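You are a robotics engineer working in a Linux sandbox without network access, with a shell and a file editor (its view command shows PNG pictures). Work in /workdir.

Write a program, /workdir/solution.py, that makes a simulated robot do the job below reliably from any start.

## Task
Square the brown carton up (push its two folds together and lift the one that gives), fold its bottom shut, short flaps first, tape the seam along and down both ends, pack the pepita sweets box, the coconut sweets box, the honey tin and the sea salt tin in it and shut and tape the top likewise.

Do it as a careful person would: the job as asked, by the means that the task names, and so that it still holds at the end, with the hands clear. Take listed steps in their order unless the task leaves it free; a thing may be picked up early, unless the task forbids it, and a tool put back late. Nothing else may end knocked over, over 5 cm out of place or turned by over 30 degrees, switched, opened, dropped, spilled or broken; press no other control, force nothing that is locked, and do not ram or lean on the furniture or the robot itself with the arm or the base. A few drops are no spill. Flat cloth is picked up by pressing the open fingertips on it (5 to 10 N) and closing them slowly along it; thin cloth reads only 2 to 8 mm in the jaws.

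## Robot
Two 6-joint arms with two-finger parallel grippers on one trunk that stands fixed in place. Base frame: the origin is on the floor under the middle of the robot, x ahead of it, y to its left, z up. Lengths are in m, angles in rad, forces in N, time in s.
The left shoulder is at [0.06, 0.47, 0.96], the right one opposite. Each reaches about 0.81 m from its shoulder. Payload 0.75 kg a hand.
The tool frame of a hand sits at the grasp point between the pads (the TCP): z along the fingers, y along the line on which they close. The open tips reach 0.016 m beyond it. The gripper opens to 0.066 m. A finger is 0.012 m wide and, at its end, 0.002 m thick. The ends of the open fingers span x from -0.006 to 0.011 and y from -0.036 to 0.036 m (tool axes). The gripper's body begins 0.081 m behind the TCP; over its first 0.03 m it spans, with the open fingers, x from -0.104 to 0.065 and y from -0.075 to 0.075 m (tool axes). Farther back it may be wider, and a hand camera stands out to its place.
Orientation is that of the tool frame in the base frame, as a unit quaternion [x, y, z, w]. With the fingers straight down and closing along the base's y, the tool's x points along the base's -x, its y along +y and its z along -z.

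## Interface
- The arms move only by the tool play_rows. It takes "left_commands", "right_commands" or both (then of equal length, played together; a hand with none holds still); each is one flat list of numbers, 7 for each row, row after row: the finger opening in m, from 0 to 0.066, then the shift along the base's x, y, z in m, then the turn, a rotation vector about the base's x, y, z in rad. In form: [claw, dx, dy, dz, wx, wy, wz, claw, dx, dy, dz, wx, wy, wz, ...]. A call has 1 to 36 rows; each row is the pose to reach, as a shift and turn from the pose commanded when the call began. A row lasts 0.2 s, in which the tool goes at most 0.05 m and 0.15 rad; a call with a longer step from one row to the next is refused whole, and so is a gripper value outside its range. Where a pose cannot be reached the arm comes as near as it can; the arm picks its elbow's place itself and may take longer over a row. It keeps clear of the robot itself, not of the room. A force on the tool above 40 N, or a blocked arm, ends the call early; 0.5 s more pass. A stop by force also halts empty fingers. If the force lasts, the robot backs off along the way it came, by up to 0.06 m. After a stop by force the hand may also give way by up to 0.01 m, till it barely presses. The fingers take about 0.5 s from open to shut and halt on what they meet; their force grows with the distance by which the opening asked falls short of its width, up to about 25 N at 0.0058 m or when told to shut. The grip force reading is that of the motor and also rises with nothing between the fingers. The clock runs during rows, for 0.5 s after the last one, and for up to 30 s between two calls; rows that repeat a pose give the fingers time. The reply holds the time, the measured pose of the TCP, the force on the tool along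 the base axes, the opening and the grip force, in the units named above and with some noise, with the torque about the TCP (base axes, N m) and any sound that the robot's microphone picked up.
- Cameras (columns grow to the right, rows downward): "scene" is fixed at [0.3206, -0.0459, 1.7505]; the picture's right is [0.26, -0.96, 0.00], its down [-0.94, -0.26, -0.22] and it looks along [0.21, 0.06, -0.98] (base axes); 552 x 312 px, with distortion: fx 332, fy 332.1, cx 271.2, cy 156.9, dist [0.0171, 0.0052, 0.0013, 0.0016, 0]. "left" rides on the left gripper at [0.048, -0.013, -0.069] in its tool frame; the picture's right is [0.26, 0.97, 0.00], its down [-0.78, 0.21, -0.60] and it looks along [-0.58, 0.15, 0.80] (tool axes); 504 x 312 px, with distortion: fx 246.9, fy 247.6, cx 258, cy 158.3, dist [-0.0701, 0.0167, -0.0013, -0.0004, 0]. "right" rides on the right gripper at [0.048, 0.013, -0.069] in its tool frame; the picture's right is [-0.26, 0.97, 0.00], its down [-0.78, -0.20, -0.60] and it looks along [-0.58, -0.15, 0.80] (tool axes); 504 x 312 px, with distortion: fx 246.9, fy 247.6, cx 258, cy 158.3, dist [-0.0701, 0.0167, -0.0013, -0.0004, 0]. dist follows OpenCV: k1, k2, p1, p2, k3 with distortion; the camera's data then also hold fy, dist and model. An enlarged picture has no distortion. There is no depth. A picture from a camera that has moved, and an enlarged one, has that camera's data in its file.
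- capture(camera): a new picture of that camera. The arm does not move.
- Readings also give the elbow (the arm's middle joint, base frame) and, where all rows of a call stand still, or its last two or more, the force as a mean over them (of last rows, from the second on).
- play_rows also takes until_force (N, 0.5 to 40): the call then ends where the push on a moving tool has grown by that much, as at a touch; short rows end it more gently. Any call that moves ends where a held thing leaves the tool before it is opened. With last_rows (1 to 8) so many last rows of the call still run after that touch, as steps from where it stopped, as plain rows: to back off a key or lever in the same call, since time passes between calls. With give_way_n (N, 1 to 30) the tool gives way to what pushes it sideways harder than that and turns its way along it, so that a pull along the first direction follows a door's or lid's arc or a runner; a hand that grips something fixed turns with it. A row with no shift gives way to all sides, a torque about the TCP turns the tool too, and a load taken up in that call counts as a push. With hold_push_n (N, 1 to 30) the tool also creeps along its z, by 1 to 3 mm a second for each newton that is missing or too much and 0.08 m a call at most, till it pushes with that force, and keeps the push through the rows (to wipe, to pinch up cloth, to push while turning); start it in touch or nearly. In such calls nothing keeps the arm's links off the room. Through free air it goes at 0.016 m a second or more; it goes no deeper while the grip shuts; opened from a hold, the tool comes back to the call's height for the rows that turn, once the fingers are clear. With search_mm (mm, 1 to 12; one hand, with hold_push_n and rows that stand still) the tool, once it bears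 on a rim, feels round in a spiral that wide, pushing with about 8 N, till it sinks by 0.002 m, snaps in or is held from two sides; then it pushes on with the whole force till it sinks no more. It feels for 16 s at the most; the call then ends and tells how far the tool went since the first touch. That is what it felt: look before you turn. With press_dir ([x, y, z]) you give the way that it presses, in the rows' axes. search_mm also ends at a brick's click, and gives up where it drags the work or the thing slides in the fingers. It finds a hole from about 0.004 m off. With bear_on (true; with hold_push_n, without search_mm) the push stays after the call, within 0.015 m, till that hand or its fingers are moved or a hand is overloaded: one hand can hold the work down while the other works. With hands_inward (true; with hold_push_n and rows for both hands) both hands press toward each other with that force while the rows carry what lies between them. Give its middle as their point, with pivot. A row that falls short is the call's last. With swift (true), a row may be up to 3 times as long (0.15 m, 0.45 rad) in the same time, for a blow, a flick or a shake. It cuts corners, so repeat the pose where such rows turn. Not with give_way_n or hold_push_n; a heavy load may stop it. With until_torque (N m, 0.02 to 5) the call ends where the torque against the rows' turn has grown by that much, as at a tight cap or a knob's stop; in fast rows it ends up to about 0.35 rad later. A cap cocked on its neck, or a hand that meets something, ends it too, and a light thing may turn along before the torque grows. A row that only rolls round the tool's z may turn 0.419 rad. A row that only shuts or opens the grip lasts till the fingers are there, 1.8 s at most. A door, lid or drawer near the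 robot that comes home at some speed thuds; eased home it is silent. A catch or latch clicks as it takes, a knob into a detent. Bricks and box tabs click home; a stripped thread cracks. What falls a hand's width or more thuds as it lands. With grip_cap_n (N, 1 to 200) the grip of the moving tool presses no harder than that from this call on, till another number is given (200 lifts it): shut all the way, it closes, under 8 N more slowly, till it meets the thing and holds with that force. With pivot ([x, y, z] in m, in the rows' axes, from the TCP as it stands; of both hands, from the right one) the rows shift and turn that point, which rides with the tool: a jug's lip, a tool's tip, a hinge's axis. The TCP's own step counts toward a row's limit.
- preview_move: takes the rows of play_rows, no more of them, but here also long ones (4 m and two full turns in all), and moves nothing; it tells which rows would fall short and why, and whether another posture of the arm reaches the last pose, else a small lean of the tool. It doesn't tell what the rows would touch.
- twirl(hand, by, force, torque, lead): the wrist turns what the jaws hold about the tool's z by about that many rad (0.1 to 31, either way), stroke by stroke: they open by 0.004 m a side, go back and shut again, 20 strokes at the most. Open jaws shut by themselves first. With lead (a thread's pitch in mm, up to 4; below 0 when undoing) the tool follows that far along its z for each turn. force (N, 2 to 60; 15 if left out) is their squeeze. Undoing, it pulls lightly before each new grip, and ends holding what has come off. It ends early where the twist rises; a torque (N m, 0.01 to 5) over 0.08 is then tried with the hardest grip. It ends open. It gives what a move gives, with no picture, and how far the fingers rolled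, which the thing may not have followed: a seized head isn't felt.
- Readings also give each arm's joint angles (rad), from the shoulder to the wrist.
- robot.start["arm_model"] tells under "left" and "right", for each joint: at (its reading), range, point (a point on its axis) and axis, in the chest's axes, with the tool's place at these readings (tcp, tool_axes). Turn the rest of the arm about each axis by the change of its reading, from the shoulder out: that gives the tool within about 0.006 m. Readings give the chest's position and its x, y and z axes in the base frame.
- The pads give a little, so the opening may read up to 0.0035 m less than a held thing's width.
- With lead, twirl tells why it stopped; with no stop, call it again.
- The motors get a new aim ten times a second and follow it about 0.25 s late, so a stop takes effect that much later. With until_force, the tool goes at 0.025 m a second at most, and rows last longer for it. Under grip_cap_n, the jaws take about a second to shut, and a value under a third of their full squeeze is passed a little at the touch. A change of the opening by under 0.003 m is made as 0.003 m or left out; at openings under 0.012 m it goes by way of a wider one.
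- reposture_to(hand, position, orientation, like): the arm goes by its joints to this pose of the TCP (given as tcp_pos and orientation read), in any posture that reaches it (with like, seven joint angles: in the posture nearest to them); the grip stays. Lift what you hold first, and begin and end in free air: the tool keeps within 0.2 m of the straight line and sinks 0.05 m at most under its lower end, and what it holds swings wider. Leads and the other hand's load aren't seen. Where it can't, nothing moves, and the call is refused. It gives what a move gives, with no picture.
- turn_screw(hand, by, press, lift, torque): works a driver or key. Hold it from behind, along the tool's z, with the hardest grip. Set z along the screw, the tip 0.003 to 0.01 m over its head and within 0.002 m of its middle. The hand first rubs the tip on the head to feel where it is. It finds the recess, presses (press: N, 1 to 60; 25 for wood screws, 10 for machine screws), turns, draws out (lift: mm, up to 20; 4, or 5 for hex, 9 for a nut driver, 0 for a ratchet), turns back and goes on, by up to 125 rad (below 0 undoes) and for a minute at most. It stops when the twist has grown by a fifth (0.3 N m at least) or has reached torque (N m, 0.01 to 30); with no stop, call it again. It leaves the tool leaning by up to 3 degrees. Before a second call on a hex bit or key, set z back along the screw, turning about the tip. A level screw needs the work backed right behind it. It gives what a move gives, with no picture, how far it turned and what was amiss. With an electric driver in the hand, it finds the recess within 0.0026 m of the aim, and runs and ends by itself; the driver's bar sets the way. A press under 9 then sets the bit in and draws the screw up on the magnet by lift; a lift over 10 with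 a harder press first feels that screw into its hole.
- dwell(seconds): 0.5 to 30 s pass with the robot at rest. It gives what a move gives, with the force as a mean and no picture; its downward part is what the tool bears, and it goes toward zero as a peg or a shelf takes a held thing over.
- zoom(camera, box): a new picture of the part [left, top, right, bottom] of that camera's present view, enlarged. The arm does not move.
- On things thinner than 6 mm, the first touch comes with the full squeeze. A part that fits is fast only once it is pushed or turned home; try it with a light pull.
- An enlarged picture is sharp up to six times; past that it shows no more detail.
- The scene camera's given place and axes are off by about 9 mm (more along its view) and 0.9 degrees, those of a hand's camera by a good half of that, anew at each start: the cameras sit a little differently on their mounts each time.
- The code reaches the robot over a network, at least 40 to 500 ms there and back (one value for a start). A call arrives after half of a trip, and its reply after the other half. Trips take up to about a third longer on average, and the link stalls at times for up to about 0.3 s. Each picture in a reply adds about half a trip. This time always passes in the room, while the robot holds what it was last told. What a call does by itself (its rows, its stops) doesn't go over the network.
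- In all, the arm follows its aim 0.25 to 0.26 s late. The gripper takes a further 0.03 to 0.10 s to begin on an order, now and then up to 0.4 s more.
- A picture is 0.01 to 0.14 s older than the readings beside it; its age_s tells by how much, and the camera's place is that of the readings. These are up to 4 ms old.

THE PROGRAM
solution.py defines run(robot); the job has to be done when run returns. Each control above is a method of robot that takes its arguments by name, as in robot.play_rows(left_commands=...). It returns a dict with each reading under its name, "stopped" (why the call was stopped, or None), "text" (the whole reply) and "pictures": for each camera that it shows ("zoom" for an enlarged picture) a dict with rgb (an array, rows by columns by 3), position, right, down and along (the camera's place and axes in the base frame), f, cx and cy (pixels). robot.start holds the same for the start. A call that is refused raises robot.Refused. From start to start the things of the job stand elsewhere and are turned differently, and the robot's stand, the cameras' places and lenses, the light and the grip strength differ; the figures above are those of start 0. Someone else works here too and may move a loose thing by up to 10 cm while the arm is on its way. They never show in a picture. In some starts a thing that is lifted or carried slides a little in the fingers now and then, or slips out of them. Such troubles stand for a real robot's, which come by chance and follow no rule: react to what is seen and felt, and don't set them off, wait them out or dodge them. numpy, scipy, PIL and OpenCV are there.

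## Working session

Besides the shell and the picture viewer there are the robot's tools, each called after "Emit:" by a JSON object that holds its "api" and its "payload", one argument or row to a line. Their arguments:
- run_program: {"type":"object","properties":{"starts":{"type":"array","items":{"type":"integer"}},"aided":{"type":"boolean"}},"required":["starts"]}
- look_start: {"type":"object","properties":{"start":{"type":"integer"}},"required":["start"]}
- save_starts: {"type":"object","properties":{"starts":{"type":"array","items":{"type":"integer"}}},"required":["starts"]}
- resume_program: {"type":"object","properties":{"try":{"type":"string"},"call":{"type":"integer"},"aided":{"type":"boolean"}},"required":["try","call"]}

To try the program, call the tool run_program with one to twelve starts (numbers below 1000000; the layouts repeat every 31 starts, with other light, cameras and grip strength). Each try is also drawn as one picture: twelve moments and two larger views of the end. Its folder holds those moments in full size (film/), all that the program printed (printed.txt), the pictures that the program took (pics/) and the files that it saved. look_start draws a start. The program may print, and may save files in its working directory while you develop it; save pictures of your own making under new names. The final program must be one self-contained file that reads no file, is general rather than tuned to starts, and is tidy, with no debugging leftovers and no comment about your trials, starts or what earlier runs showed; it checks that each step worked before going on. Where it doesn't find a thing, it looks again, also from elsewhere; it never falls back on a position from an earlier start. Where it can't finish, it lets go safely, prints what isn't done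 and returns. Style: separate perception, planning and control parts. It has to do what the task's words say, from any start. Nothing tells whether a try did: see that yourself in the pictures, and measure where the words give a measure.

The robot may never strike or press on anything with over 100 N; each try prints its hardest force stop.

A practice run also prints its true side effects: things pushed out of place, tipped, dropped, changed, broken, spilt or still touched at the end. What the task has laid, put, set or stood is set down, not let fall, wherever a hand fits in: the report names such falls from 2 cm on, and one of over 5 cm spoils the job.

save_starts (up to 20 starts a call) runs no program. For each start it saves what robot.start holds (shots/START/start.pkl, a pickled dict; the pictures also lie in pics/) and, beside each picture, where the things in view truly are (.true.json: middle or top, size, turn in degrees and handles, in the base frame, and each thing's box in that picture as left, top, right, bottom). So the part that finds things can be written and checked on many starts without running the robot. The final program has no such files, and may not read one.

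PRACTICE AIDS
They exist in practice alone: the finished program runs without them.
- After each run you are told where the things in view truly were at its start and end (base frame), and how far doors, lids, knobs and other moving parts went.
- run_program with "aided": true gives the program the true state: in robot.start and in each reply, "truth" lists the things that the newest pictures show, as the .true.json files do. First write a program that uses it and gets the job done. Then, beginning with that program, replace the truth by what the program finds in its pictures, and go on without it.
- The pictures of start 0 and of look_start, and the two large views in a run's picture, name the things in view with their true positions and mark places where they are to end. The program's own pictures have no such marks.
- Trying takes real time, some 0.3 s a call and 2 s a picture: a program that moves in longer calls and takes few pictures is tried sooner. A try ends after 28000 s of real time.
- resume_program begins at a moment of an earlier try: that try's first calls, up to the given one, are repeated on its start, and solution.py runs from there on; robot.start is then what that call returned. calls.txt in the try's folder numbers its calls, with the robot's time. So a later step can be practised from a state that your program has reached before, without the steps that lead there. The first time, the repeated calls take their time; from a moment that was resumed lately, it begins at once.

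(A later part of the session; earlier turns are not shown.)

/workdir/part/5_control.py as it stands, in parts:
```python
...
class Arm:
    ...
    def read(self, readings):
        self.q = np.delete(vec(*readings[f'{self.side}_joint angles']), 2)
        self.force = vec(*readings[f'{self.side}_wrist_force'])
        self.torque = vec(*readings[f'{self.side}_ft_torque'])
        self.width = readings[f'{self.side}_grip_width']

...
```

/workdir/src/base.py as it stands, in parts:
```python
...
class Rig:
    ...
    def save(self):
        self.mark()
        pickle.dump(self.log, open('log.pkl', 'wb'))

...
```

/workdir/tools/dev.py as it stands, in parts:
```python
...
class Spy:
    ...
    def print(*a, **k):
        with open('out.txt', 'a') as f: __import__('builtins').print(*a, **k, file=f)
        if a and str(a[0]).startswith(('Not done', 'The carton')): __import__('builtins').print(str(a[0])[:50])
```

Emit:
{"api": "run_program", "payload": {
  "starts": [20,21,22,23],
  "aided": true
}}

```text
start 20: the program ran to its end; ended at 2011 s after 1062 calls; force stops 0; side effects: none; picture: runs/093_start20/film.png
truly, at the start (base frame, m): brown carton middle [0.378, -0.228, 0.732], turned -64.0 degrees; pepita sweets box middle [0.523, 0.171, 0.753], turned -113.0 degrees; brown carton inside top [0.338, -0.248, 0.803], turned -64.0 degrees; coconut sweets box middle [0.399, 0.103, 0.758], turned -105.0 degrees; honey tin middle [0.432, 0.202, 0.759], turned -109.0 degrees; sea salt tin middle [0.489, 0.072, 0.759], turned -109.0 degrees; parts board middle [0.462, 0.139, 0.734], turned -109.0 degrees; brown carton left wall middle [0.365, -0.201, 0.738], turned to 2.0 degrees (shut 90.0, open 0.0); brown carton left bottom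 flap middle [0.291, -0.237, 0.738], turned to 0.0 degrees (shut 90.0, open 0.0); brown carton front bottom flap middle [0.3, -0.266, 0.732], turned to 0.0 degrees (shut 90.0, open 0.0); brown carton left top flap middle [0.439, -0.165, 0.738], turned to 0.0 degrees (shut 90.0, open 0.0); brown carton back wall middle [0.44, -0.354, 0.741], turned to 178.0 degrees (shut 90.0, open 0.0); brown carton front top flap middle [0.455, -0.19, 0.732], turned to 0.0 degrees (shut 90.0, open 0.0); brown carton back bottom flap middle [0.362, -0.392, 0.741], turned to 0.0 degrees (shut 90.0, open 0.0); brown carton back top flap middle [0.517, -0.316, 0.741], turned to 0.0 degrees (shut 90.0, open 0.0)
truly, at the end (base frame, m): brown carton middle [0.428, 0.04, 0.851], turned 161.0 degrees; pepita sweets box middle [0.523, 0.172, 0.753], turned -113.0 degrees; brown carton inside top [0.405, -0.028, 0.896], turned 161.0 degrees; coconut sweets box middle [0.399, 0.103, 0.758], turned -105.0 degrees; honey tin middle [0.432, 0.202, 0.759], turned -109.0 degrees; sea salt tin middle [0.489, 0.072, 0.759], turned -109.0 degrees; red tape gun middle [0.362, -0.159, 0.779], turned -13.0 degrees; brown carton back wall middle [0.375, -0.094, 0.851], turned to 92.7 degrees (shut 90.0, open 0.0); brown carton back bottom flap middle [0.387, -0.06, 0.902], turned to 90.0 degrees (shut 90.0, open 0.0)
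truly, parts that move: brown carton left wall turns from 90 (shut) to 0 (open) degrees: 2 at the start, 2 to 135 on the way, 87.3 at the end; brown carton left bottom flap turns from 90 (shut) to 0 (open) degrees: 0 at the start, 0 to 96.6 on the way, 89.7 at the end; brown carton front bottom flap turns from 90 (shut) to 0 (open) degrees: 0 at the start, 0 to 90.4 on the way, 90 at the end; brown carton left top flap turns from 90 (shut) to 0 (open) degrees: 0 at the start, 0 to 0 on the way, -0 at the end; brown carton back wall turns from 90 (shut) to 0 (open) degrees: 178 at the start, 45 to 178 on the way, 92.7 at the end; brown carton front top flap turns from 90 (shut) to 0 (open) degrees: 0 at the start, -0.3 to 2 on the way, 1.2 at the end; brown carton back bottom flap turns from 90 (shut) to 0 (open) degrees: 0 at the start, -1.4 to 90.4 on the way, 90 at the end; brown carton back top flap turns from 90 (shut) to 0 (open) degrees: 0 at the start, -0.8 to 2.1 on the way, -0.8 at the end
Not done: shut and tape its bottom; put the tape g

start 21: the program ran to its end; ended at 1389 s after 816 calls; force stops 0; side effects: none; picture: runs/093_start21/film.png
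truly, at the start (base frame, m): brown carton middle [0.452, -0.208, 0.732], turned -97.0 degrees; pepita sweets box middle [0.519, 0.195, 0.753], turned -79.0 degrees; brown carton inside top [0.408, -0.203, 0.803], turned -97.0 degrees; coconut sweets box middle [0.454, 0.068, 0.758], turned -71.0 degrees; honey tin middle [0.426, 0.17, 0.759], turned -75.0 degrees; sea salt tin middle [0.547, 0.094, 0.759], turned -75.0 degrees; brown carton left bottom flap middle [0.374, -0.168, 0.738], turned to 0.0 degrees (shut 90.0, open 0.0); brown carton front bottom flap middle [0.366, -0.198, 0.732], turned to 0.0 degrees (shut 90.0, open 0.0); brown carton left wall middle [0.456, -0.178, 0.738], turned to 2.0 degrees (shut 90.0, open 0.0); brown carton back bottom flap middle [0.349, -0.336, 0.741], turned to 0.0 degrees (shut 90.0, open 0.0); brown carton back wall middle [0.435, -0.347, 0.741], turned to 178.0 degrees (shut 90.0, open 0.0); brown carton left top flap middle [0.538, -0.189, 0.738], turned to 0.0 degrees (shut 90.0, open 0.0); parts board middle [0.486, 0.134, 0.734], turned -75.0 degrees; brown carton front top flap middle [0.538, -0.219, 0.732], turned to 0.0 degrees (shut 90.0, open 0.0); brown carton back top flap middle [0.52, -0.358, 0.741], turned to 0.0 degrees (shut 90.0, open 0.0)
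truly, at the end (base frame, m): brown carton middle [0.427, -0.015, 0.851], turned 179.0 degrees; pepita sweets box middle [0.519, 0.195, 0.753], turned -79.0 degrees; brown carton inside top [0.426, -0.087, 0.896], turned 179.0 degrees; coconut sweets box middle [0.454, 0.068, 0.758], turned -71.0 degrees; honey tin middle [0.426, 0.17, 0.759], turned -75.0 degrees; sea salt tin middle [0.547, 0.094, 0.759], turned -75.0 degrees; brown carton back bottom flap middle [0.419, -0.13, 0.923], turned to 53.2 degrees (shut 90.0, open 0.0); brown carton back wall middle [0.419, -0.159, 0.851], turned to 92.4 degrees (shut 90.0, open 0.0); brown carton right bottom flap middle [0.357, -0.087, 0.897], turned to 92.5 degrees (shut 90.0, open 0.0); brown carton right wall middle [0.321, -0.085, 0.851], turned to 87.6 degrees (shut 90.0, open 0.0); brown carton left bottom flap middle [0.489, -0.086, 0.899], turned to 88.6 degrees (shut 90.0, open 0.0)
truly, parts that move: brown carton left bottom flap turns from 90 (shut) to 0 (open) degrees: 0 at the start, -0.2 to 99 on the way, 88.6 at the end; brown carton front bottom flap turns from 90 (shut) to 0 (open) degrees: 0 at the start, 0 to 90.3 on the way, 52.6 at the end; brown carton left wall turns from 90 (shut) to 0 (open) degrees: 2 at the start, 2 to 135 on the way, 87.6 at the end; brown carton back bottom flap turns from 90 (shut) to 0 (open) degrees: 0 at the start, 0 to 90.4 on the way, 53.2 at the end; brown carton back wall turns from 90 (shut) to 0 (open) degrees: 178 at the start, 45 to 178 on the way, 92.4 at the end; brown carton left top flap turns from 90 (shut) to 0 (open) degrees: 0 at the start, 0 to 0.2 on the way, 0.2 at the end; brown carton front top flap turns from 90 (shut) to 0 (open) degrees: 0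 at the start, -0.8 to 1.9 on the way, 1.9 at the end; brown carton back top flap turns from 90 (shut) to 0 (open) degrees: 0 at the start, -0.5 to 2.3 on the way, -0.3 at the end
Not done: shut and tape its bottom; put the tape g

start 22: the program ran to its end; ended at 1569 s after 852 calls; force stops 0; side effects: none; picture: runs/093_start22/film.png
truly, at the start (base frame, m): brown carton middle [0.411, -0.177, 0.732], turned -98.0 degrees; pepita sweets box middle [0.572, 0.102, 0.753], turned -167.0 degrees; brown carton inside top [0.367, -0.171, 0.803], turned -98.0 degrees; coconut sweets box middle [0.444, 0.163, 0.758], turned -159.0 degrees; honey tin middle [0.545, 0.194, 0.759], turned -163.0 degrees; sea salt tin middle [0.472, 0.072, 0.759], turned -163.0 degrees; brown carton left wall middle [0.416, -0.147, 0.738], turned to 2.0 degrees (shut 90.0, open 0.0); brown carton left bottom flap middle [0.334, -0.135, 0.738], turned to 0.0 degrees (shut 90.0, open 0.0); brown carton front bottom flap middle [0.326, -0.164, 0.732], turned to 0.0 degrees (shut 90.0, open 0.0); brown carton left top flap middle [0.497, -0.159, 0.738], turned to 0.0 degrees (shut 90.0, open 0.0); brown carton front top flap middle [0.497, -0.19, 0.732], turned to 0.0 degrees (shut 90.0, open 0.0); brown carton back wall middle [0.391, -0.316, 0.741], turned to 178.0 degrees (shut 90.0, open 0.0); brown carton back bottom flap middle [0.305, -0.303, 0.741], turned to 0.0 degrees (shut 90.0, open 0.0); parts board middle [0.511, 0.133, 0.734], turned -163.0 degrees; brown carton back top flap middle [0.476, -0.328, 0.741], turned to 0.0 degrees (shut 90.0, open 0.0); carton leaflet middle [0.788, -0.121, 0.863], turned -90.0 degrees
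truly, at the end (base frame, m): brown carton middle [0.35, 0.023, 0.851], turned 168.0 degrees; pepita sweets box middle [0.572, 0.102, 0.753], turned -167.0 degrees; brown carton inside top [0.335, -0.048, 0.896], turned 168.0 degrees; coconut sweets box middle [0.444, 0.163, 0.758], turned -159.0 degrees; honey tin middle [0.545, 0.194, 0.759], turned -163.0 degrees; sea salt tin middle [0.472, 0.072, 0.759], turned -163.0 degrees; brown carton back bottom flap middle [0.32, -0.089, 0.923], turned to 53.2 degrees (shut 90.0, open 0.0); brown carton back wall middle [0.314, -0.117, 0.851], turned to 92.5 degrees (shut 90.0, open 0.0); brown carton left bottom flap middle [0.397, -0.06, 0.899], turned to 88.6 degrees (shut 90.0, open 0.0)
truly, parts that move: brown carton left wall turns from 90 (shut) to 0 (open) degrees: 2 at the start, 2 to 135 on the way, 87.5 at the end; brown carton left bottom flap turns from 90 (shut) to 0 (open) degrees: 0 at the start, -0.2 to 99.1 on the way, 88.6 at the end; brown carton front bottom flap turns from 90 (shut) to 0 (open) degrees: 0 at the start, 0 to 90.6 on the way, 52.6 at the end; brown carton left top flap turns from 90 (shut) to 0 (open) degrees: 0 at the start, 0 to 1.4 on the way, 1.4 at the end; brown carton front top flap turns from 90 (shut) to 0 (open) degrees: 0 at the start, -0.4 to 4 on the way, 1.5 at the end; brown carton back wall turns from 90 (shut) to 0 (open) degrees: 178 at the start, 45 to 178 on the way, 92.5 at the end; brown carton back bottom flap turns from 90 (shut) to 0 (open) degrees: 0 at the start, -0.7 to 90.4 on the way, 53.2 at the end; brown carton back top flap turns from 90 (shut) to 0 (open) degrees: 0 at the start, -1.5 to 2.5 on the way, -1.5 at the end
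Not done: shut and tape its bottom; put the tape g

start 23: the program ran to its end; ended at 1194 s after 657 calls; force stops 0; side effects: none; picture: runs/093_start23/film.png
truly, at the start (base frame, m): brown carton middle [0.413, -0.139, 0.732], turned -68.0 degrees; pepita sweets box middle [0.519, 0.214, 0.753], turned -78.0 degrees; brown carton inside top [0.372, -0.155, 0.803], turned -68.0 degrees; coconut sweets box middle [0.456, 0.087, 0.758], turned -70.0 degrees; honey tin middle [0.427, 0.188, 0.759], turned -74.0 degrees; sea salt tin middle [0.548, 0.113, 0.759], turned -74.0 degrees; brown carton left bottom flap middle [0.325, -0.141, 0.738], turned to 0.0 degrees (shut 90.0, open 0.0); brown carton left wall middle [0.402, -0.111, 0.738], turned to 2.0 degrees (shut 90.0, open 0.0); brown carton front bottom flap middle [0.333, -0.171, 0.732], turned to 0.0 degrees (shut 90.0, open 0.0); brown carton back wall middle [0.465, -0.269, 0.741], turned to 178.0 degrees (shut 90.0, open 0.0); brown carton back bottom flap middle [0.385, -0.301, 0.741], turned to 0.0 degrees (shut 90.0, open 0.0); brown carton left top flap middle [0.479, -0.08, 0.738], turned to 0.0 degrees (shut 90.0, open 0.0); brown carton front top flap middle [0.493, -0.107, 0.732], turned to 0.0 degrees (shut 90.0, open 0.0); parts board middle [0.487, 0.153, 0.734], turned -74.0 degrees; brown carton back top flap middle [0.545, -0.237, 0.741], turned to 0.0 degrees (shut 90.0, open 0.0); red tape gun middle [0.47, -0.54, 0.759], turned -1.0 degrees
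truly, at the end (base frame, m): brown carton middle [0.402, 0.014, 0.851], turned -174.0 degrees; pepita sweets box middle [0.519, 0.214, 0.753], turned -78.0 degrees; brown carton inside top [0.408, -0.057, 0.896], turned -174.0 degrees; coconut sweets box middle [0.456, 0.087, 0.758], turned -70.0 degrees; honey tin middle [0.427, 0.188, 0.759], turned -74.0 degrees; sea salt tin middle [0.548, 0.113, 0.759], turned -74.0 degrees; brown carton back bottom flap middle [0.407, -0.101, 0.924], turned to 53.2 degrees (shut 90.0, open 0.0); brown carton back wall middle [0.41, -0.129, 0.851], turned to 92.5 degrees (shut 90.0, open 0.0); brown carton right bottom flap middle [0.34, -0.065, 0.898], turned to 90.5 degrees (shut 90.0, open 0.0)
truly, parts that move: brown carton left bottom flap turns from 90 (shut) to 0 (open) degrees: 0 at the start, -0.2 to 97.1 on the way, 88.6 at the end; brown carton left wall turns from 90 (shut) to 0 (open) degrees: 2 at the start, 2 to 135 on the way, 87.5 at the end; brown carton front bottom flap turns from 90 (shut) to 0 (open) degrees: 0 at the start, -1.5 to 90.4 on the way, 52.6 at the end; brown carton back wall turns from 90 (shut) to 0 (open) degrees: 178 at the start, 45 to 178 on the way, 92.5 at the end; brown carton back bottom flap turns from 90 (shut) to 0 (open) degrees: 0 at the start, -0.2 to 90.4 on the way, 53.2 at the end; brown carton left top flap turns from 90 (shut) to 0 (open) degrees: 0 at the start, 0 to 0 on the way, 0 at the end; brown carton front top flap turns from 90 (shut) to 0 (open) degrees: 0 at the start, -0.9 to 8 on the way, 1.7 at the end; brown carton back top flap turns from 90 (shut) to 0 (open) degrees: 0 at the start, -7.4 to 2.2 on the way, -1 at the end
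Not done: shut and tape its bottom; put the tape g
```

```bash
cd /workdir; for s in 20 21 22 23; do echo "#### $s"; python3 - $s <<'E'
import re,sys
t=open(f'/workdir/runs/093_start{sys.argv[1]}/out.txt').read()
t=t[t.index('==== DROP'):]
out=[]
for l in t.splitlines():
    m=re.search(r"fallen (\d+) \[(.*?)\] (-?\d+) ([\d.]+)( \{.*'centre': (\[.*?\]).*'yaw': ([-\d.]+))?",l)
    if m:
        if m.group(5) or 'None' in l: out.append(' F %s [%s] %s %s | %s %s'%(m.group(1),' '.join(m.group(2).split()[:2]),m.group(3),m.group(4),m.group(6),m.group(7)))
    elif 'DROP' in l: out.append(l[:130])
    elif 'SETBACK' in l: out.append(' S '+re.sub(r'attempt:\d+>|:\d+','',l[l.index('SETBACK')-4:].replace('SETBACK ',''))[:120])
prev=None
for o in out:
    if o[:3]==' S ' and prev and o[7:]==prev[7:]: continue
    print(o); prev=o
E
done | cut -c1-150 | head -230
```

```text
#### 20
==== DROP 3 313 t 511.0 [ 0.462 -0.078  1.126] ttempt:2121>seal:2555>tape_seam:2413>use_gun:2444>lay_tape:2468>line_up>fly>move
 S 314 dropped seal>tape_seam>use_gun>lay_tape>line_up>fly>move
 F 270 [0.364 -0.163] -13 0.56 | [0.362, -0.159, 0.779] -13.0
 S 327 no room or reach to take the tape gun by its handle seal>tape_seam>find_gun>fetch_gun>righting_gun>easiest
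 F 270 [0.364 -0.163] -13 0.54 | [0.362, -0.159, 0.779] -13.0
 S 342 no room or reach to take the tape gun by its handle seal>tape_seam>find_gun>fetch_gun>righting_gun>easiest
 F 270 [0.362 -0.163] -13 0.53 | [0.362, -0.159, 0.779] -13.0
 S 357 no room or reach to take the tape gun by its handle seal>tape_seam>find_gun>fetch_gun>righting_gun>easiest
 F 180 [0.381 -0.143] 9 0.34 | [0.362, -0.159, 0.779] -13.0
 F 270 [0.364 -0.163] -13 0.56 | [0.362, -0.159, 0.779] -13.0
 S 380 no room or reach to take the tape gun by its handle seal>tape_seam>find_gun>fetch_gun>righting_gun>easiest
 F 0 [0.19 -0.147] 167 0.00 | [0.362, -0.159, 0.779] -13.0
 F 270 [0.364 -0.163] -13 0.52 | [0.362, -0.159, 0.779] -13.0
 S 403 no room or reach to take the tape gun by its handle seal>tape_seam>find_gun>fetch_gun>righting_gun>easiest
 F 270 [0.365 -0.164] -13 0.59 | [0.362, -0.159, 0.779] -13.0
 S 418 no room or reach to take the tape gun by its handle seal>tape_seam>find_gun>fetch_gun>righting_gun>easiest
 F 0 [0.171 -0.162] -179 0.00 | [0.362, -0.159, 0.779] -13.0
 F 270 [0.364 -0.163] -13 0.57 | [0.362, -0.159, 0.779] -13.0
 S 441 no room or reach to take the tape gun by its handle seal>tape_seam>find_gun>fetch_gun>righting_gun>easiest
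 F 270 [0.363 -0.163] -13 0.58 | [0.362, -0.159, 0.779] -13.0
 S 456 no room or reach to take the tape gun by its handle seal>tape_seam>find_gun>fetch_gun>righting_gun>easiest
 F 270 [0.365 -0.164] -13 0.59 | [0.362, -0.159, 0.779] -13.0
 S 471 no room or reach to take the tape gun by its handle seal>tape_seam>find_gun>fetch_gun>righting_gun>easiest
 S 478 the tape gun cannot be set right seal>tape_seam>find_gun
 S 482 the strip of tape is not whole seal>tape_seam
 F 270 [0.365 -0.164] -13 0.58 | [0.362, -0.159, 0.779] -13.0
 S 494 no room or reach to take the tape gun by its handle seal>find_gun>fetch_gun>righting_gun>easiest
 F 270 [0.362 -0.163] -13 0.55 | [0.362, -0.159, 0.779] -13.0
 S 509 no room or reach to take the tape gun by its handle seal>find_gun>fetch_gun>righting_gun>easiest
 F 270 [0.364 -0.163] -13 0.57 | [0.362, -0.159, 0.779] -13.0
 S 524 no room or reach to take the tape gun by its handle seal>find_gun>fetch_gun>righting_gun>easiest
 F 270 [0.364 -0.163] -13 0.51 | [0.362, -0.159, 0.779] -13.0
 S 539 no room or reach to take the tape gun by its handle seal>find_gun>fetch_gun>righting_gun>easiest
 F 270 [0.365 -0.164] -13 0.53 | [0.362, -0.159, 0.779] -13.0
 S 554 no room or reach to take the tape gun by its handle seal>find_gun>fetch_gun>righting_gun>easiest
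 F 270 [0.362 -0.163] -13 0.51 | [0.362, -0.159, 0.779] -13.0
 S 569 no room or reach to take the tape gun by its handle seal>find_gun>fetch_gun>righting_gun>easiest
 F 270 [0.362 -0.163] -13 0.53 | [0.362, -0.159, 0.779] -13.0
 S 584 no room or reach to take the tape gun by its handle seal>find_gun>fetch_gun>righting_gun>easiest
 F 0 [0.123 -0.246] 90 0.00 | [0.362, -0.159, 0.779] -13.0
 F 270 [0.365 -0.163] -13 0.56 | [0.362, -0.159, 0.779] -13.0
 S 607 no room or reach to take the tape gun by its handle seal>find_gun>fetch_gun>righting_gun>easiest
 F 270 [0.365 -0.164] -13 0.56 | [0.362, -0.159, 0.779] -13.0
 S 622 no room or reach to take the tape gun by its handle seal>find_gun>fetch_gun>righting_gun>easiest
 S 629 the tape gun cannot be set right seal>find_gun
 F 270 [0.365 -0.164] -13 0.57 | [0.362, -0.159, 0.779] -13.0
 S 641 no room or reach to take the tape gun by its handle seal>find_gun>fetch_gun>righting_gun>easiest
 F 270 [0.365 -0.164] -13 0.60 | [0.362, -0.159, 0.779] -13.0
 S 656 no room or reach to take the tape gun by its handle seal>find_gun>fetch_gun>righting_gun>easiest
 F 270 [0.364 -0.163] -13 0.52 | [0.362, -0.159, 0.779] -13.0
 S 671 no room or reach to take the tape gun by its handle seal>find_gun>fetch_gun>righting_gun>easiest
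 F 270 [0.364 -0.163] -13 0.59 | [0.362, -0.159, 0.779] -13.0
 S 686 no room or reach to take the tape gun by its handle seal>find_gun>fetch_gun>righting_gun>easiest
 F 270 [0.364 -0.163] -13 0.59 | [0.362, -0.159, 0.779] -13.0
 S 701 no room or reach to take the tape gun by its handle seal>find_gun>fetch_gun>righting_gun>easiest
 F 270 [0.364 -0.164] -13 0.55 | [0.362, -0.159, 0.779] -13.0
 S 716 no room or reach to take the tape gun by its handle seal>find_gun>fetch_gun>righting_gun>easiest
 F 270 [0.364 -0.164] -13 0.53 | [0.362, -0.159, 0.779] -13.0
 S 731 no room or reach to take the tape gun by its handle seal>find_gun>fetch_gun>righting_gun>easiest
 F 0 [0.19 -0.146] 167 0.00 | [0.362, -0.159, 0.779] -13.0
 F 270 [0.363 -0.163] -13 0.55 | [0.362, -0.159, 0.779] -13.0
 S 754 no room or reach to take the tape gun by its handle seal>find_gun>fetch_gun>righting_gun>easiest
 F 270 [0.365 -0.163] -13 0.53 | [0.362, -0.159, 0.779] -13.0
 S 769 no room or reach to take the tape gun by its handle seal>find_gun>fetch_gun>righting_gun>easiest
 S 776 the tape gun cannot be set right seal>find_gun
 F 270 [0.365 -0.163] -13 0.57 | [0.362, -0.159, 0.779] -13.0
 S 788 no room or reach to take the tape gun by its handle seal>find_gun>fetch_gun>righting_gun>easiest
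 F 270 [0.365 -0.164] -13 0.54 | [0.362, -0.159, 0.779] -13.0
 S 803 no room or reach to take the tape gun by its handle seal>find_gun>fetch_gun>righting_gun>easiest
 F 270 [0.365 -0.163] -13 0.56 | [0.362, -0.159, 0.779] -13.0
 S 818 no room or reach to take the tape gun by its handle seal>find_gun>fetch_gun>righting_gun>easiest
 F 270 [0.363 -0.163] -13 0.58 | [0.362, -0.159, 0.779] -13.0
 S 833 no room or reach to take the tape gun by its handle seal>find_gun>fetch_gun>righting_gun>easiest
 F 270 [0.365 -0.164] -13 0.57 | [0.362, -0.159, 0.779] -13.0
 S 848 no room or reach to take the tape gun by its handle seal>find_gun>fetch_gun>righting_gun>easiest
 F 270 [0.365 -0.164] -13 0.58 | [0.362, -0.159, 0.779] -13.0
 S 863 no room or reach to take the tape gun by its handle seal>find_gun>fetch_gun>righting_gun>easiest
 F 270 [0.365 -0.164] -13 0.57 | [0.362, -0.159, 0.779] -13.0
 S 878 no room or reach to take the tape gun by its handle seal>find_gun>fetch_gun>righting_gun>easiest
 F 270 [0.362 -0.163] -13 0.52 | [0.362, -0.159, 0.779] -13.0
 S 893 no room or reach to take the tape gun by its handle seal>find_gun>fetch_gun>righting_gun>easiest
 F 270 [0.364 -0.163] -13 0.58 | [0.362, -0.159, 0.779] -13.0
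 S 908 no room or reach to take the tape gun by its handle seal>find_gun>fetch_gun>righting_gun>easiest
 S 915 the tape gun cannot be set right seal>find_gun
 F 270 [0.365 -0.164] -13 0.52 | [0.362, -0.159, 0.779] -13.0
 S 927 no room or reach to take the tape gun by its handle seal>find_gun>fetch_gun>righting_gun>easiest
 F 270 [0.364 -0.163] -13 0.60 | [0.362, -0.159, 0.779] -13.0
 S 942 no room or reach to take the tape gun by its handle seal>find_gun>fetch_gun>righting_gun>easiest
 F 270 [0.364 -0.163] -13 0.58 | [0.362, -0.159, 0.779] -13.0
 S 957 no room or reach to take the tape gun by its handle seal>find_gun>fetch_gun>righting_gun>easiest
 F 270 [0.364 -0.163] -13 0.57 | [0.362, -0.159, 0.779] -13.0
 S 972 no room or reach to take the tape gun by its handle seal>find_gun>fetch_gun>righting_gun>easiest
 F 270 [0.361 -0.163] -13 0.52 | [0.362, -0.159, 0.779] -13.0
 S 987 no room or reach to take the tape gun by its handle seal>find_gun>fetch_gun>righting_gun>easiest
 F 270 [0.365 -0.164] -13 0.57 | [0.362, -0.159, 0.779] -13.0
 S 002 no room or reach to take the tape gun by its handle seal>find_gun>fetch_gun>righting_gun>easiest
 F 270 [0.363 -0.163] -13 0.51 | [0.362, -0.159, 0.779] -13.0
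 S 017 no room or reach to take the tape gun by its handle seal>find_gun>fetch_gun>righting_gun>easiest
 F 270 [0.365 -0.164] -13 0.56 | [0.362, -0.159, 0.779] -13.0
 S 032 no room or reach to take the tape gun by its handle seal>find_gun>fetch_gun>righting_gun>easiest
 F 270 [0.364 -0.164] -13 0.55 | [0.362, -0.159, 0.779] -13.0
 S 047 no room or reach to take the tape gun by its handle seal>find_gun>fetch_gun>righting_gun>easiest
 S 054 the tape gun cannot be set right seal>find_gun
#### 21
==== DROP 5 332 t 487.6 [ 0.526 -0.071  1.068] ttempt:2121>seal:2555>tape_seam:2413>use_gun:2444>lay_tape:2470>line_up>fly>move
 S 333 dropped seal>tape_seam>use_gun>lay_tape>line_up>fly>move
 F 0 [0.776 -0.125] 167 0.65 | [0.561, -0.1, 1.032] -2.0
 S 346 no room or reach to take the tape gun by its handle seal>tape_seam>find_gun>fetch_gun>righting_gun>easiest
 S 346 no room or reach to get at the tape gun seal>tape_seam>find_gun>fetch_gun>drawing_gun>easiest
 F 180 [0.758 -0.092] -103 0.53 | [0.561, -0.1, 1.032] -2.0
 S 356 no room or reach to take the tape gun by its handle seal>tape_seam>find_gun>fetch_gun>righting_gun>easiest
 S 356 no room or reach to get at the tape gun seal>tape_seam>find_gun>fetch_gun>drawing_gun>easiest
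 F 180 [0.758 -0.093] -103 0.53 | [0.561, -0.1, 1.032] -2.0
 S 366 no room or reach to take the tape gun by its handle seal>tape_seam>find_gun>fetch_gun>righting_gun>easiest
 S 366 no room or reach to get at the tape gun seal>tape_seam>find_gun>fetch_gun>drawing_gun>easiest
 F 0 [0.75 -0.089] -124 0.67 | [0.759, -0.097, 0.757] -106.0
 S 376 no room or reach to take the tape gun by its handle seal>tape_seam>find_gun>fetch_gun>righting_gun>easiest
 S 376 no room or reach to get at the tape gun seal>tape_seam>find_gun>fetch_gun>drawing_gun>easiest
 F 0 [0.75 -0.089] -123 0.64 | [0.759, -0.097, 0.757] -106.0
 S 386 no room or reach to take the tape gun by its handle seal>tape_seam>find_gun>fetch_gun>righting_gun>easiest
 S 386 no room or reach to get at the tape gun seal>tape_seam>find_gun>fetch_gun>drawing_gun>easiest
 F 0 [0.751 -0.09] -123 0.66 | [0.759, -0.097, 0.757] -106.0
 S 396 no room or reach to take the tape gun by its handle seal>tape_seam>find_gun>fetch_gun>righting_gun>easiest
 S 396 no room or reach to get at the tape gun seal>tape_seam>find_gun>fetch_gun>drawing_gun>easiest
 F 0 [0.75 -0.089] -124 0.69 | [0.759, -0.097, 0.757] -106.0
 S 406 no room or reach to take the tape gun by its handle seal>tape_seam>find_gun>fetch_gun>righting_gun>easiest
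 S 406 no room or reach to get at the tape gun seal>tape_seam>find_gun>fetch_gun>drawing_gun>easiest
 F 0 [0.75 -0.09] -123 0.65 | [0.759, -0.097, 0.757] -106.0
 S 416 no room or reach to take the tape gun by its handle seal>tape_seam>find_gun>fetch_gun>righting_gun>easiest
 S 416 no room or reach to get at the tape gun seal>tape_seam>find_gun>fetch_gun>drawing_gun>easiest
 F 180 [0.758 -0.092] -103 0.52 | [0.759, -0.097, 0.757] -106.0
 S 426 no room or reach to take the tape gun by its handle seal>tape_seam>find_gun>fetch_gun>righting_gun>easiest
 S 426 no room or reach to get at the tape gun seal>tape_seam>find_gun>fetch_gun>drawing_gun>easiest
 S 428 the tape gun cannot be set right seal>tape_seam>find_gun
 S 432 the strip of tape is not whole seal>tape_seam
 F 0 [0.776 -0.128] 164 0.65 | [0.759, -0.097, 0.757] -106.0
 S 444 no room or reach to take the tape gun by its handle seal>find_gun>fetch_gun>righting_gun>easiest
 S 444 no room or reach to get at the tape gun seal>find_gun>fetch_gun>drawing_gun>easiest
 F 0 [0.75 -0.09] -123 0.64 | [0.759, -0.097, 0.757] -106.0
 S 454 no room or reach to take the tape gun by its handle seal>find_gun>fetch_gun>righting_gun>easiest
 S 454 no room or reach to get at the tape gun seal>find_gun>fetch_gun>drawing_gun>easiest
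 F 0 [0.753 -0.09] -129 0.64 | [0.759, -0.097, 0.757] -106.0
 S 464 no room or reach to take the tape gun by its handle seal>find_gun>fetch_gun>righting_gun>easiest
 S 464 no room or reach to get at the tape gun seal>find_gun>fetch_gun>drawing_gun>easiest
 F 0 [0.751 -0.09] -123 0.65 | [0.759, -0.097, 0.757] -106.0
 S 474 no room or reach to take the tape gun by its handle seal>find_gun>fetch_gun>righting_gun>easiest
 S 474 no room or reach to get at the tape gun seal>find_gun>fetch_gun>drawing_gun>easiest
 F 180 [0.76 -0.093] -102 0.57 | [0.759, -0.097, 0.757] -106.0
 S 484 no room or reach to take the tape gun by its handle seal>find_gun>fetch_gun>righting_gun>easiest
 S 484 no room or reach to get at the tape gun seal>find_gun>fetch_gun>drawing_gun>easiest
 F 0 [0.776 -0.127] 164 0.64 | [0.759, -0.097, 0.757] -106.0
 S 494 no room or reach to take the tape gun by its handle seal>find_gun>fetch_gun>righting_gun>easiest
 S 494 no room or reach to get at the tape gun seal>find_gun>fetch_gun>drawing_gun>easiest
 F 0 [0.75 -0.089] -124 0.62 | [0.759, -0.097, 0.757] -106.0
 S 504 no room or reach to take the tape gun by its handle seal>find_gun>fetch_gun>righting_gun>easiest
 S 504 no room or reach to get at the tape gun seal>find_gun>fetch_gun>drawing_gun>easiest
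 F 180 [0.758 -0.092] -103 0.54 | [0.759, -0.097, 0.757] -106.0
 S 514 no room or reach to take the tape gun by its handle seal>find_gun>fetch_gun>righting_gun>easiest
 S 514 no room or reach to get at the tape gun seal>find_gun>fetch_gun>drawing_gun>easiest
 F 0 [0.75 -0.09] -124 0.66 | [0.759, -0.097, 0.757] -106.0
 S 524 no room or reach to take the tape gun by its handle seal>find_gun>fetch_gun>righting_gun>easiest
 S 524 no room or reach to get at the tape gun seal>find_gun>fetch_gun>drawing_gun>easiest
 S 526 the tape gun cannot be set right seal>find_gun
 F 0 [0.75 -0.09] -124 0.66 | [0.759, -0.097, 0.757] -106.0
 S 538 no room or reach to take the tape gun by its handle seal>find_gun>fetch_gun>righting_gun>easiest
 S 538 no room or reach to get at the tape gun seal>find_gun>fetch_gun>drawing_gun>easiest
 F 0 [0.776 -0.127] 164 0.63 | [0.759, -0.097, 0.757] -106.0
 S 548 no room or reach to take the tape gun by its handle seal>find_gun>fetch_gun>righting_gun>easiest
 S 548 no room or reach to get at the tape gun seal>find_gun>fetch_gun>drawing_gun>easiest
 F 180 [0.758 -0.092] -103 0.56 | [0.759, -0.097, 0.757] -106.0
 S 558 no room or reach to take the tape gun by its handle seal>find_gun>fetch_gun>righting_gun>easiest
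 S 558 no room or reach to get at the tape gun seal>find_gun>fetch_gun>drawing_gun>easiest
 F 0 [0.75 -0.089] -124 0.64 | [0.759, -0.097, 0.757] -106.0
 S 568 no room or reach to take the tape gun by its handle seal>find_gun>fetch_gun>righting_gun>easiest
 S 568 no room or reach to get at the tape gun seal>find_gun>fetch_gun>drawing_gun>easiest
 F 180 [0.758 -0.092] -103 0.54 | [0.759, -0.097, 0.757] -106.0
 S 578 no room or reach to take the tape gun by its handle seal>find_gun>fetch_gun>righting_gun>easiest
 S 578 no room or reach to get at the tape gun seal>find_gun>fetch_gun>drawing_gun>easiest
 F 0 [0.776 -0.127] 164 0.65 | [0.759, -0.097, 0.757] -106.0
 S 588 no room or reach to take the tape gun by its handle seal>find_gun>fetch_gun>righting_gun>easiest
 S 588 no room or reach to get at the tape gun seal>find_gun>fetch_gun>drawing_gun>easiest
 F 180 [0.758 -0.092] -103 0.57 | [0.759, -0.097, 0.757] -106.0
 S 598 no room or reach to take the tape gun by its handle seal>find_gun>fetch_gun>righting_gun>easiest
 S 598 no room or reach to get at the tape gun seal>find_gun>fetch_gun>drawing_gun>easiest
 F 0 [0.751 -0.089] -125 0.65 | [0.759, -0.097, 0.757] -106.0
 S 608 no room or reach to take the tape gun by its handle seal>find_gun>fetch_gun>righting_gun>easiest
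 S 608 no room or reach to get at the tape gun seal>find_gun>fetch_gun>drawing_gun>easiest
 F 0 [0.749 -0.088] -125 0.58 | [0.759, -0.097, 0.757] -106.0
 S 618 no room or reach to take the tape gun by its handle seal>find_gun>fetch_gun>righting_gun>easiest
 S 618 no room or reach to get at the tape gun seal>find_gun>fetch_gun>drawing_gun>easiest
 S 620 the tape gun cannot be set right seal>find_gun
 F 180 [0.759 -0.093] -102 0.51 | [0.759, -0.097, 0.757] -106.0
 S 632 no room or reach to take the tape gun by its handle seal>find_gun>fetch_gun>righting_gun>easiest
 S 632 no room or reach to get at the tape gun seal>find_gun>fetch_gun>drawing_gun>easiest
 F 0 [0.776 -0.127] 164 0.65 | [0.759, -0.097, 0.757] -106.0
 S 642 no room or reach to take the tape gun by its handle seal>find_gun>fetch_gun>righting_gun>easiest
 S 642 no room or reach to get at the tape gun seal>find_gun>fetch_gun>drawing_gun>easiest
 F 0 [0.752 -0.091] -123 0.63 | [0.759, -0.097, 0.757] -106.0
 S 652 no room or reach to take the tape gun by its handle seal>find_gun>fetch_gun>righting_gun>easiest
 S 652 no room or reach to get at the tape gun seal>find_gun>fetch_gun>drawing_gun>easiest
 F 0 [0.776 -0.127] 164 0.64 | [0.759, -0.097, 0.757] -106.0
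 S 662 no room or reach to take the tape gun by its handle seal>find_gun>fetch_gun>righting_gun>easiest
 S 662 no room or reach to get at the tape gun seal>find_gun>fetch_gun>drawing_gun>easiest
 F 180 [0.758 -0.092] -103 0.55 | [0.759, -0.097, 0.757] -106.0
 S 672 no room or reach to take the tape gun by its handle seal>find_gun>fetch_gun>righting_gun>easiest
 S 672 no room or reach to get at the tape gun seal>find_gun>fetch_gun>drawing_gun>easiest
 F 180 [0.761 -0.097] -101 0.52 | [0.759, -0.097, 0.757] -106.0
 S 682 no room or reach to take the tape gun by its handle seal>find_gun>fetch_gun>righting_gun>easiest
 S 682 no room or reach to get at the tape gun seal>find_gun>fetch_gun>drawing_gun>easiest
 F 0 [0.75 -0.089] -123 0.65 | [0.759, -0.097, 0.757] -106.0
 S 692 no room or reach to take the tape gun by its handle seal>find_gun>fetch_gun>righting_gun>easiest
 S 692 no room or reach to get at the tape gun seal>find_gun>fetch_gun>drawing_gun>easiest
 F 180 [0.758 -0.093] -103 0.56 | [0.759, -0.097, 0.757] -106.0
 S 702 no room or reach to take the tape gun by its handle seal>find_gun>fetch_gun>righting_gun>easiest
 S 702 no room or reach to get at the tape gun seal>find_gun>fetch_gun>drawing_gun>easiest
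 F 0 [0.775 -0.126] 164 0.59 | [0.759, -0.097, 0.757] -106.0
 S 712 no room or reach to take the tape gun by its handle seal>find_gun>fetch_gun>righting_gun>easiest
 S 712 no room or reach to get at the tape gun seal>find_gun>fetch_gun>drawing_gun>easiest
 S 714 the tape gun cannot be set right seal>find_gun
 F 180 [0.758 -0.092] -103 0.55 | [0.759, -0.097, 0.757] -106.0
 S 726 no room or reach to take the tape gun by its handle seal>find_gun>fetch_gun>righting_gun>easiest
 S 726 no room or reach to get at the tape gun seal>find_gun>fetch_gun>drawing_gun>easiest
 F 0 [0.775 -0.126] 164 0.65 | [0.759, -0.097, 0.757] -106.0
 S 736 no room or reach to take the tape gun by its handle seal>find_gun>fetch_gun>righting_gun>easiest
 S 736 no room or reach to get at the tape gun seal>find_gun>fetch_gun>drawing_gun>easiest
 F 0 [0.75 -0.088] -124 0.62 | [0.759, -0.097, 0.757] -106.0
 S 746 no room or reach to take the tape gun by its handle seal>find_gun>fetch_gun>righting_gun>easiest
 S 746 no room or reach to get at the tape gun seal>find_gun>fetch_gun>drawing_gun>easiest
 F 0 [0.776 -0.126] 165 0.63 | [0.759, -0.097, 0.757] -106.0
```

```bash
cd /workdir; cat > tools/drops.py <<'E'
import re,sys
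for s in sys.argv[2:]:
    print('####',s)
    t=open(f'/workdir/runs/{sys.argv[1]}_start{s}/out.txt').read()
    t=t[t.index('==== DROP'):] if '==== DROP' in t else t
    seen=set()
    for l in t.splitlines():
        m=re.search(r"fallen (\d+) \[(.*?)\] (-?\d+) ([\d.]+)( \{.*'centre': (\[.*?\]).*'yaw': ([-\d.]+))?",l)
        if m and (m.group(5) or 'None' in l): o=' F %s [%s] %s %s | %s %s'%(m.group(1),' '.join(m.group(2).split()[:2]),m.group(3),m.group(4),m.group(6),m.group(7)); k=(m.group(1),str(m.group(6))[:12])
        elif 'DROP' in l: o=k=re.sub(r':\d+','',l)[:46]+l[-30:]; seen=set()
        elif 'SETBACK' in l: o=' S '+re.sub(r'attempt:\d+>|:\d+|seal>|tape_seam>','',l[l.index('SETBACK')-5:].replace('SETBACK ',''))[:100]; k=o[8:40]
        elif l.startswith(('Done','Not done')): o=k=l[:60]
        else: continue
        if k not in seen: print(o)
        seen.add(k)
E
python3 tools/drops.py 093 22 23; python3 - <<'E'
from PIL import Image
W=Image.new('RGB',(1280,1600))
for i,s in enumerate((20,21,22,23)):
    im=Image.open(f'/workdir/runs/093_start{s}/film.png'); W.paste(im.crop((0,600,1280,1000)),(0,400*i))
W.save('/tmp/v.png')
E
```

```text
#### 22
==== DROP 7 350 t 572.4 [ 0.545 -0.067  1.036]lay_tape:2470>line_up>fly>move
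 S e
 F 270 [0.627 -0.119] 160 0.61 | [0.617, -0.123, 0.8] 161.0
 F 0 [1.019 -0.823] -30 0.00 | [0.617, -0.123, 0.8] 161.0
 F 90 [0.554 -0.094] -20 0.70 | [0.617, -0.123, 0.8] 161.0
Not done: shut and tape its bottom; put the tape gun back
#### 23
==== DROP 9 361 t 543.7 [ 0.497 -0.058  1.084]lay_tape:2472>line_up>fly>move
 S e
 F 0 [0.707 0.099] -143 0.71 | [0.535, -0.077, 1.047] 15.0
 F 0 [0.707 0.1] -143 0.71 | [0.702, 0.101, 0.762] -143.0
Not done: shut and tape its bottom; put the tape gun back
```

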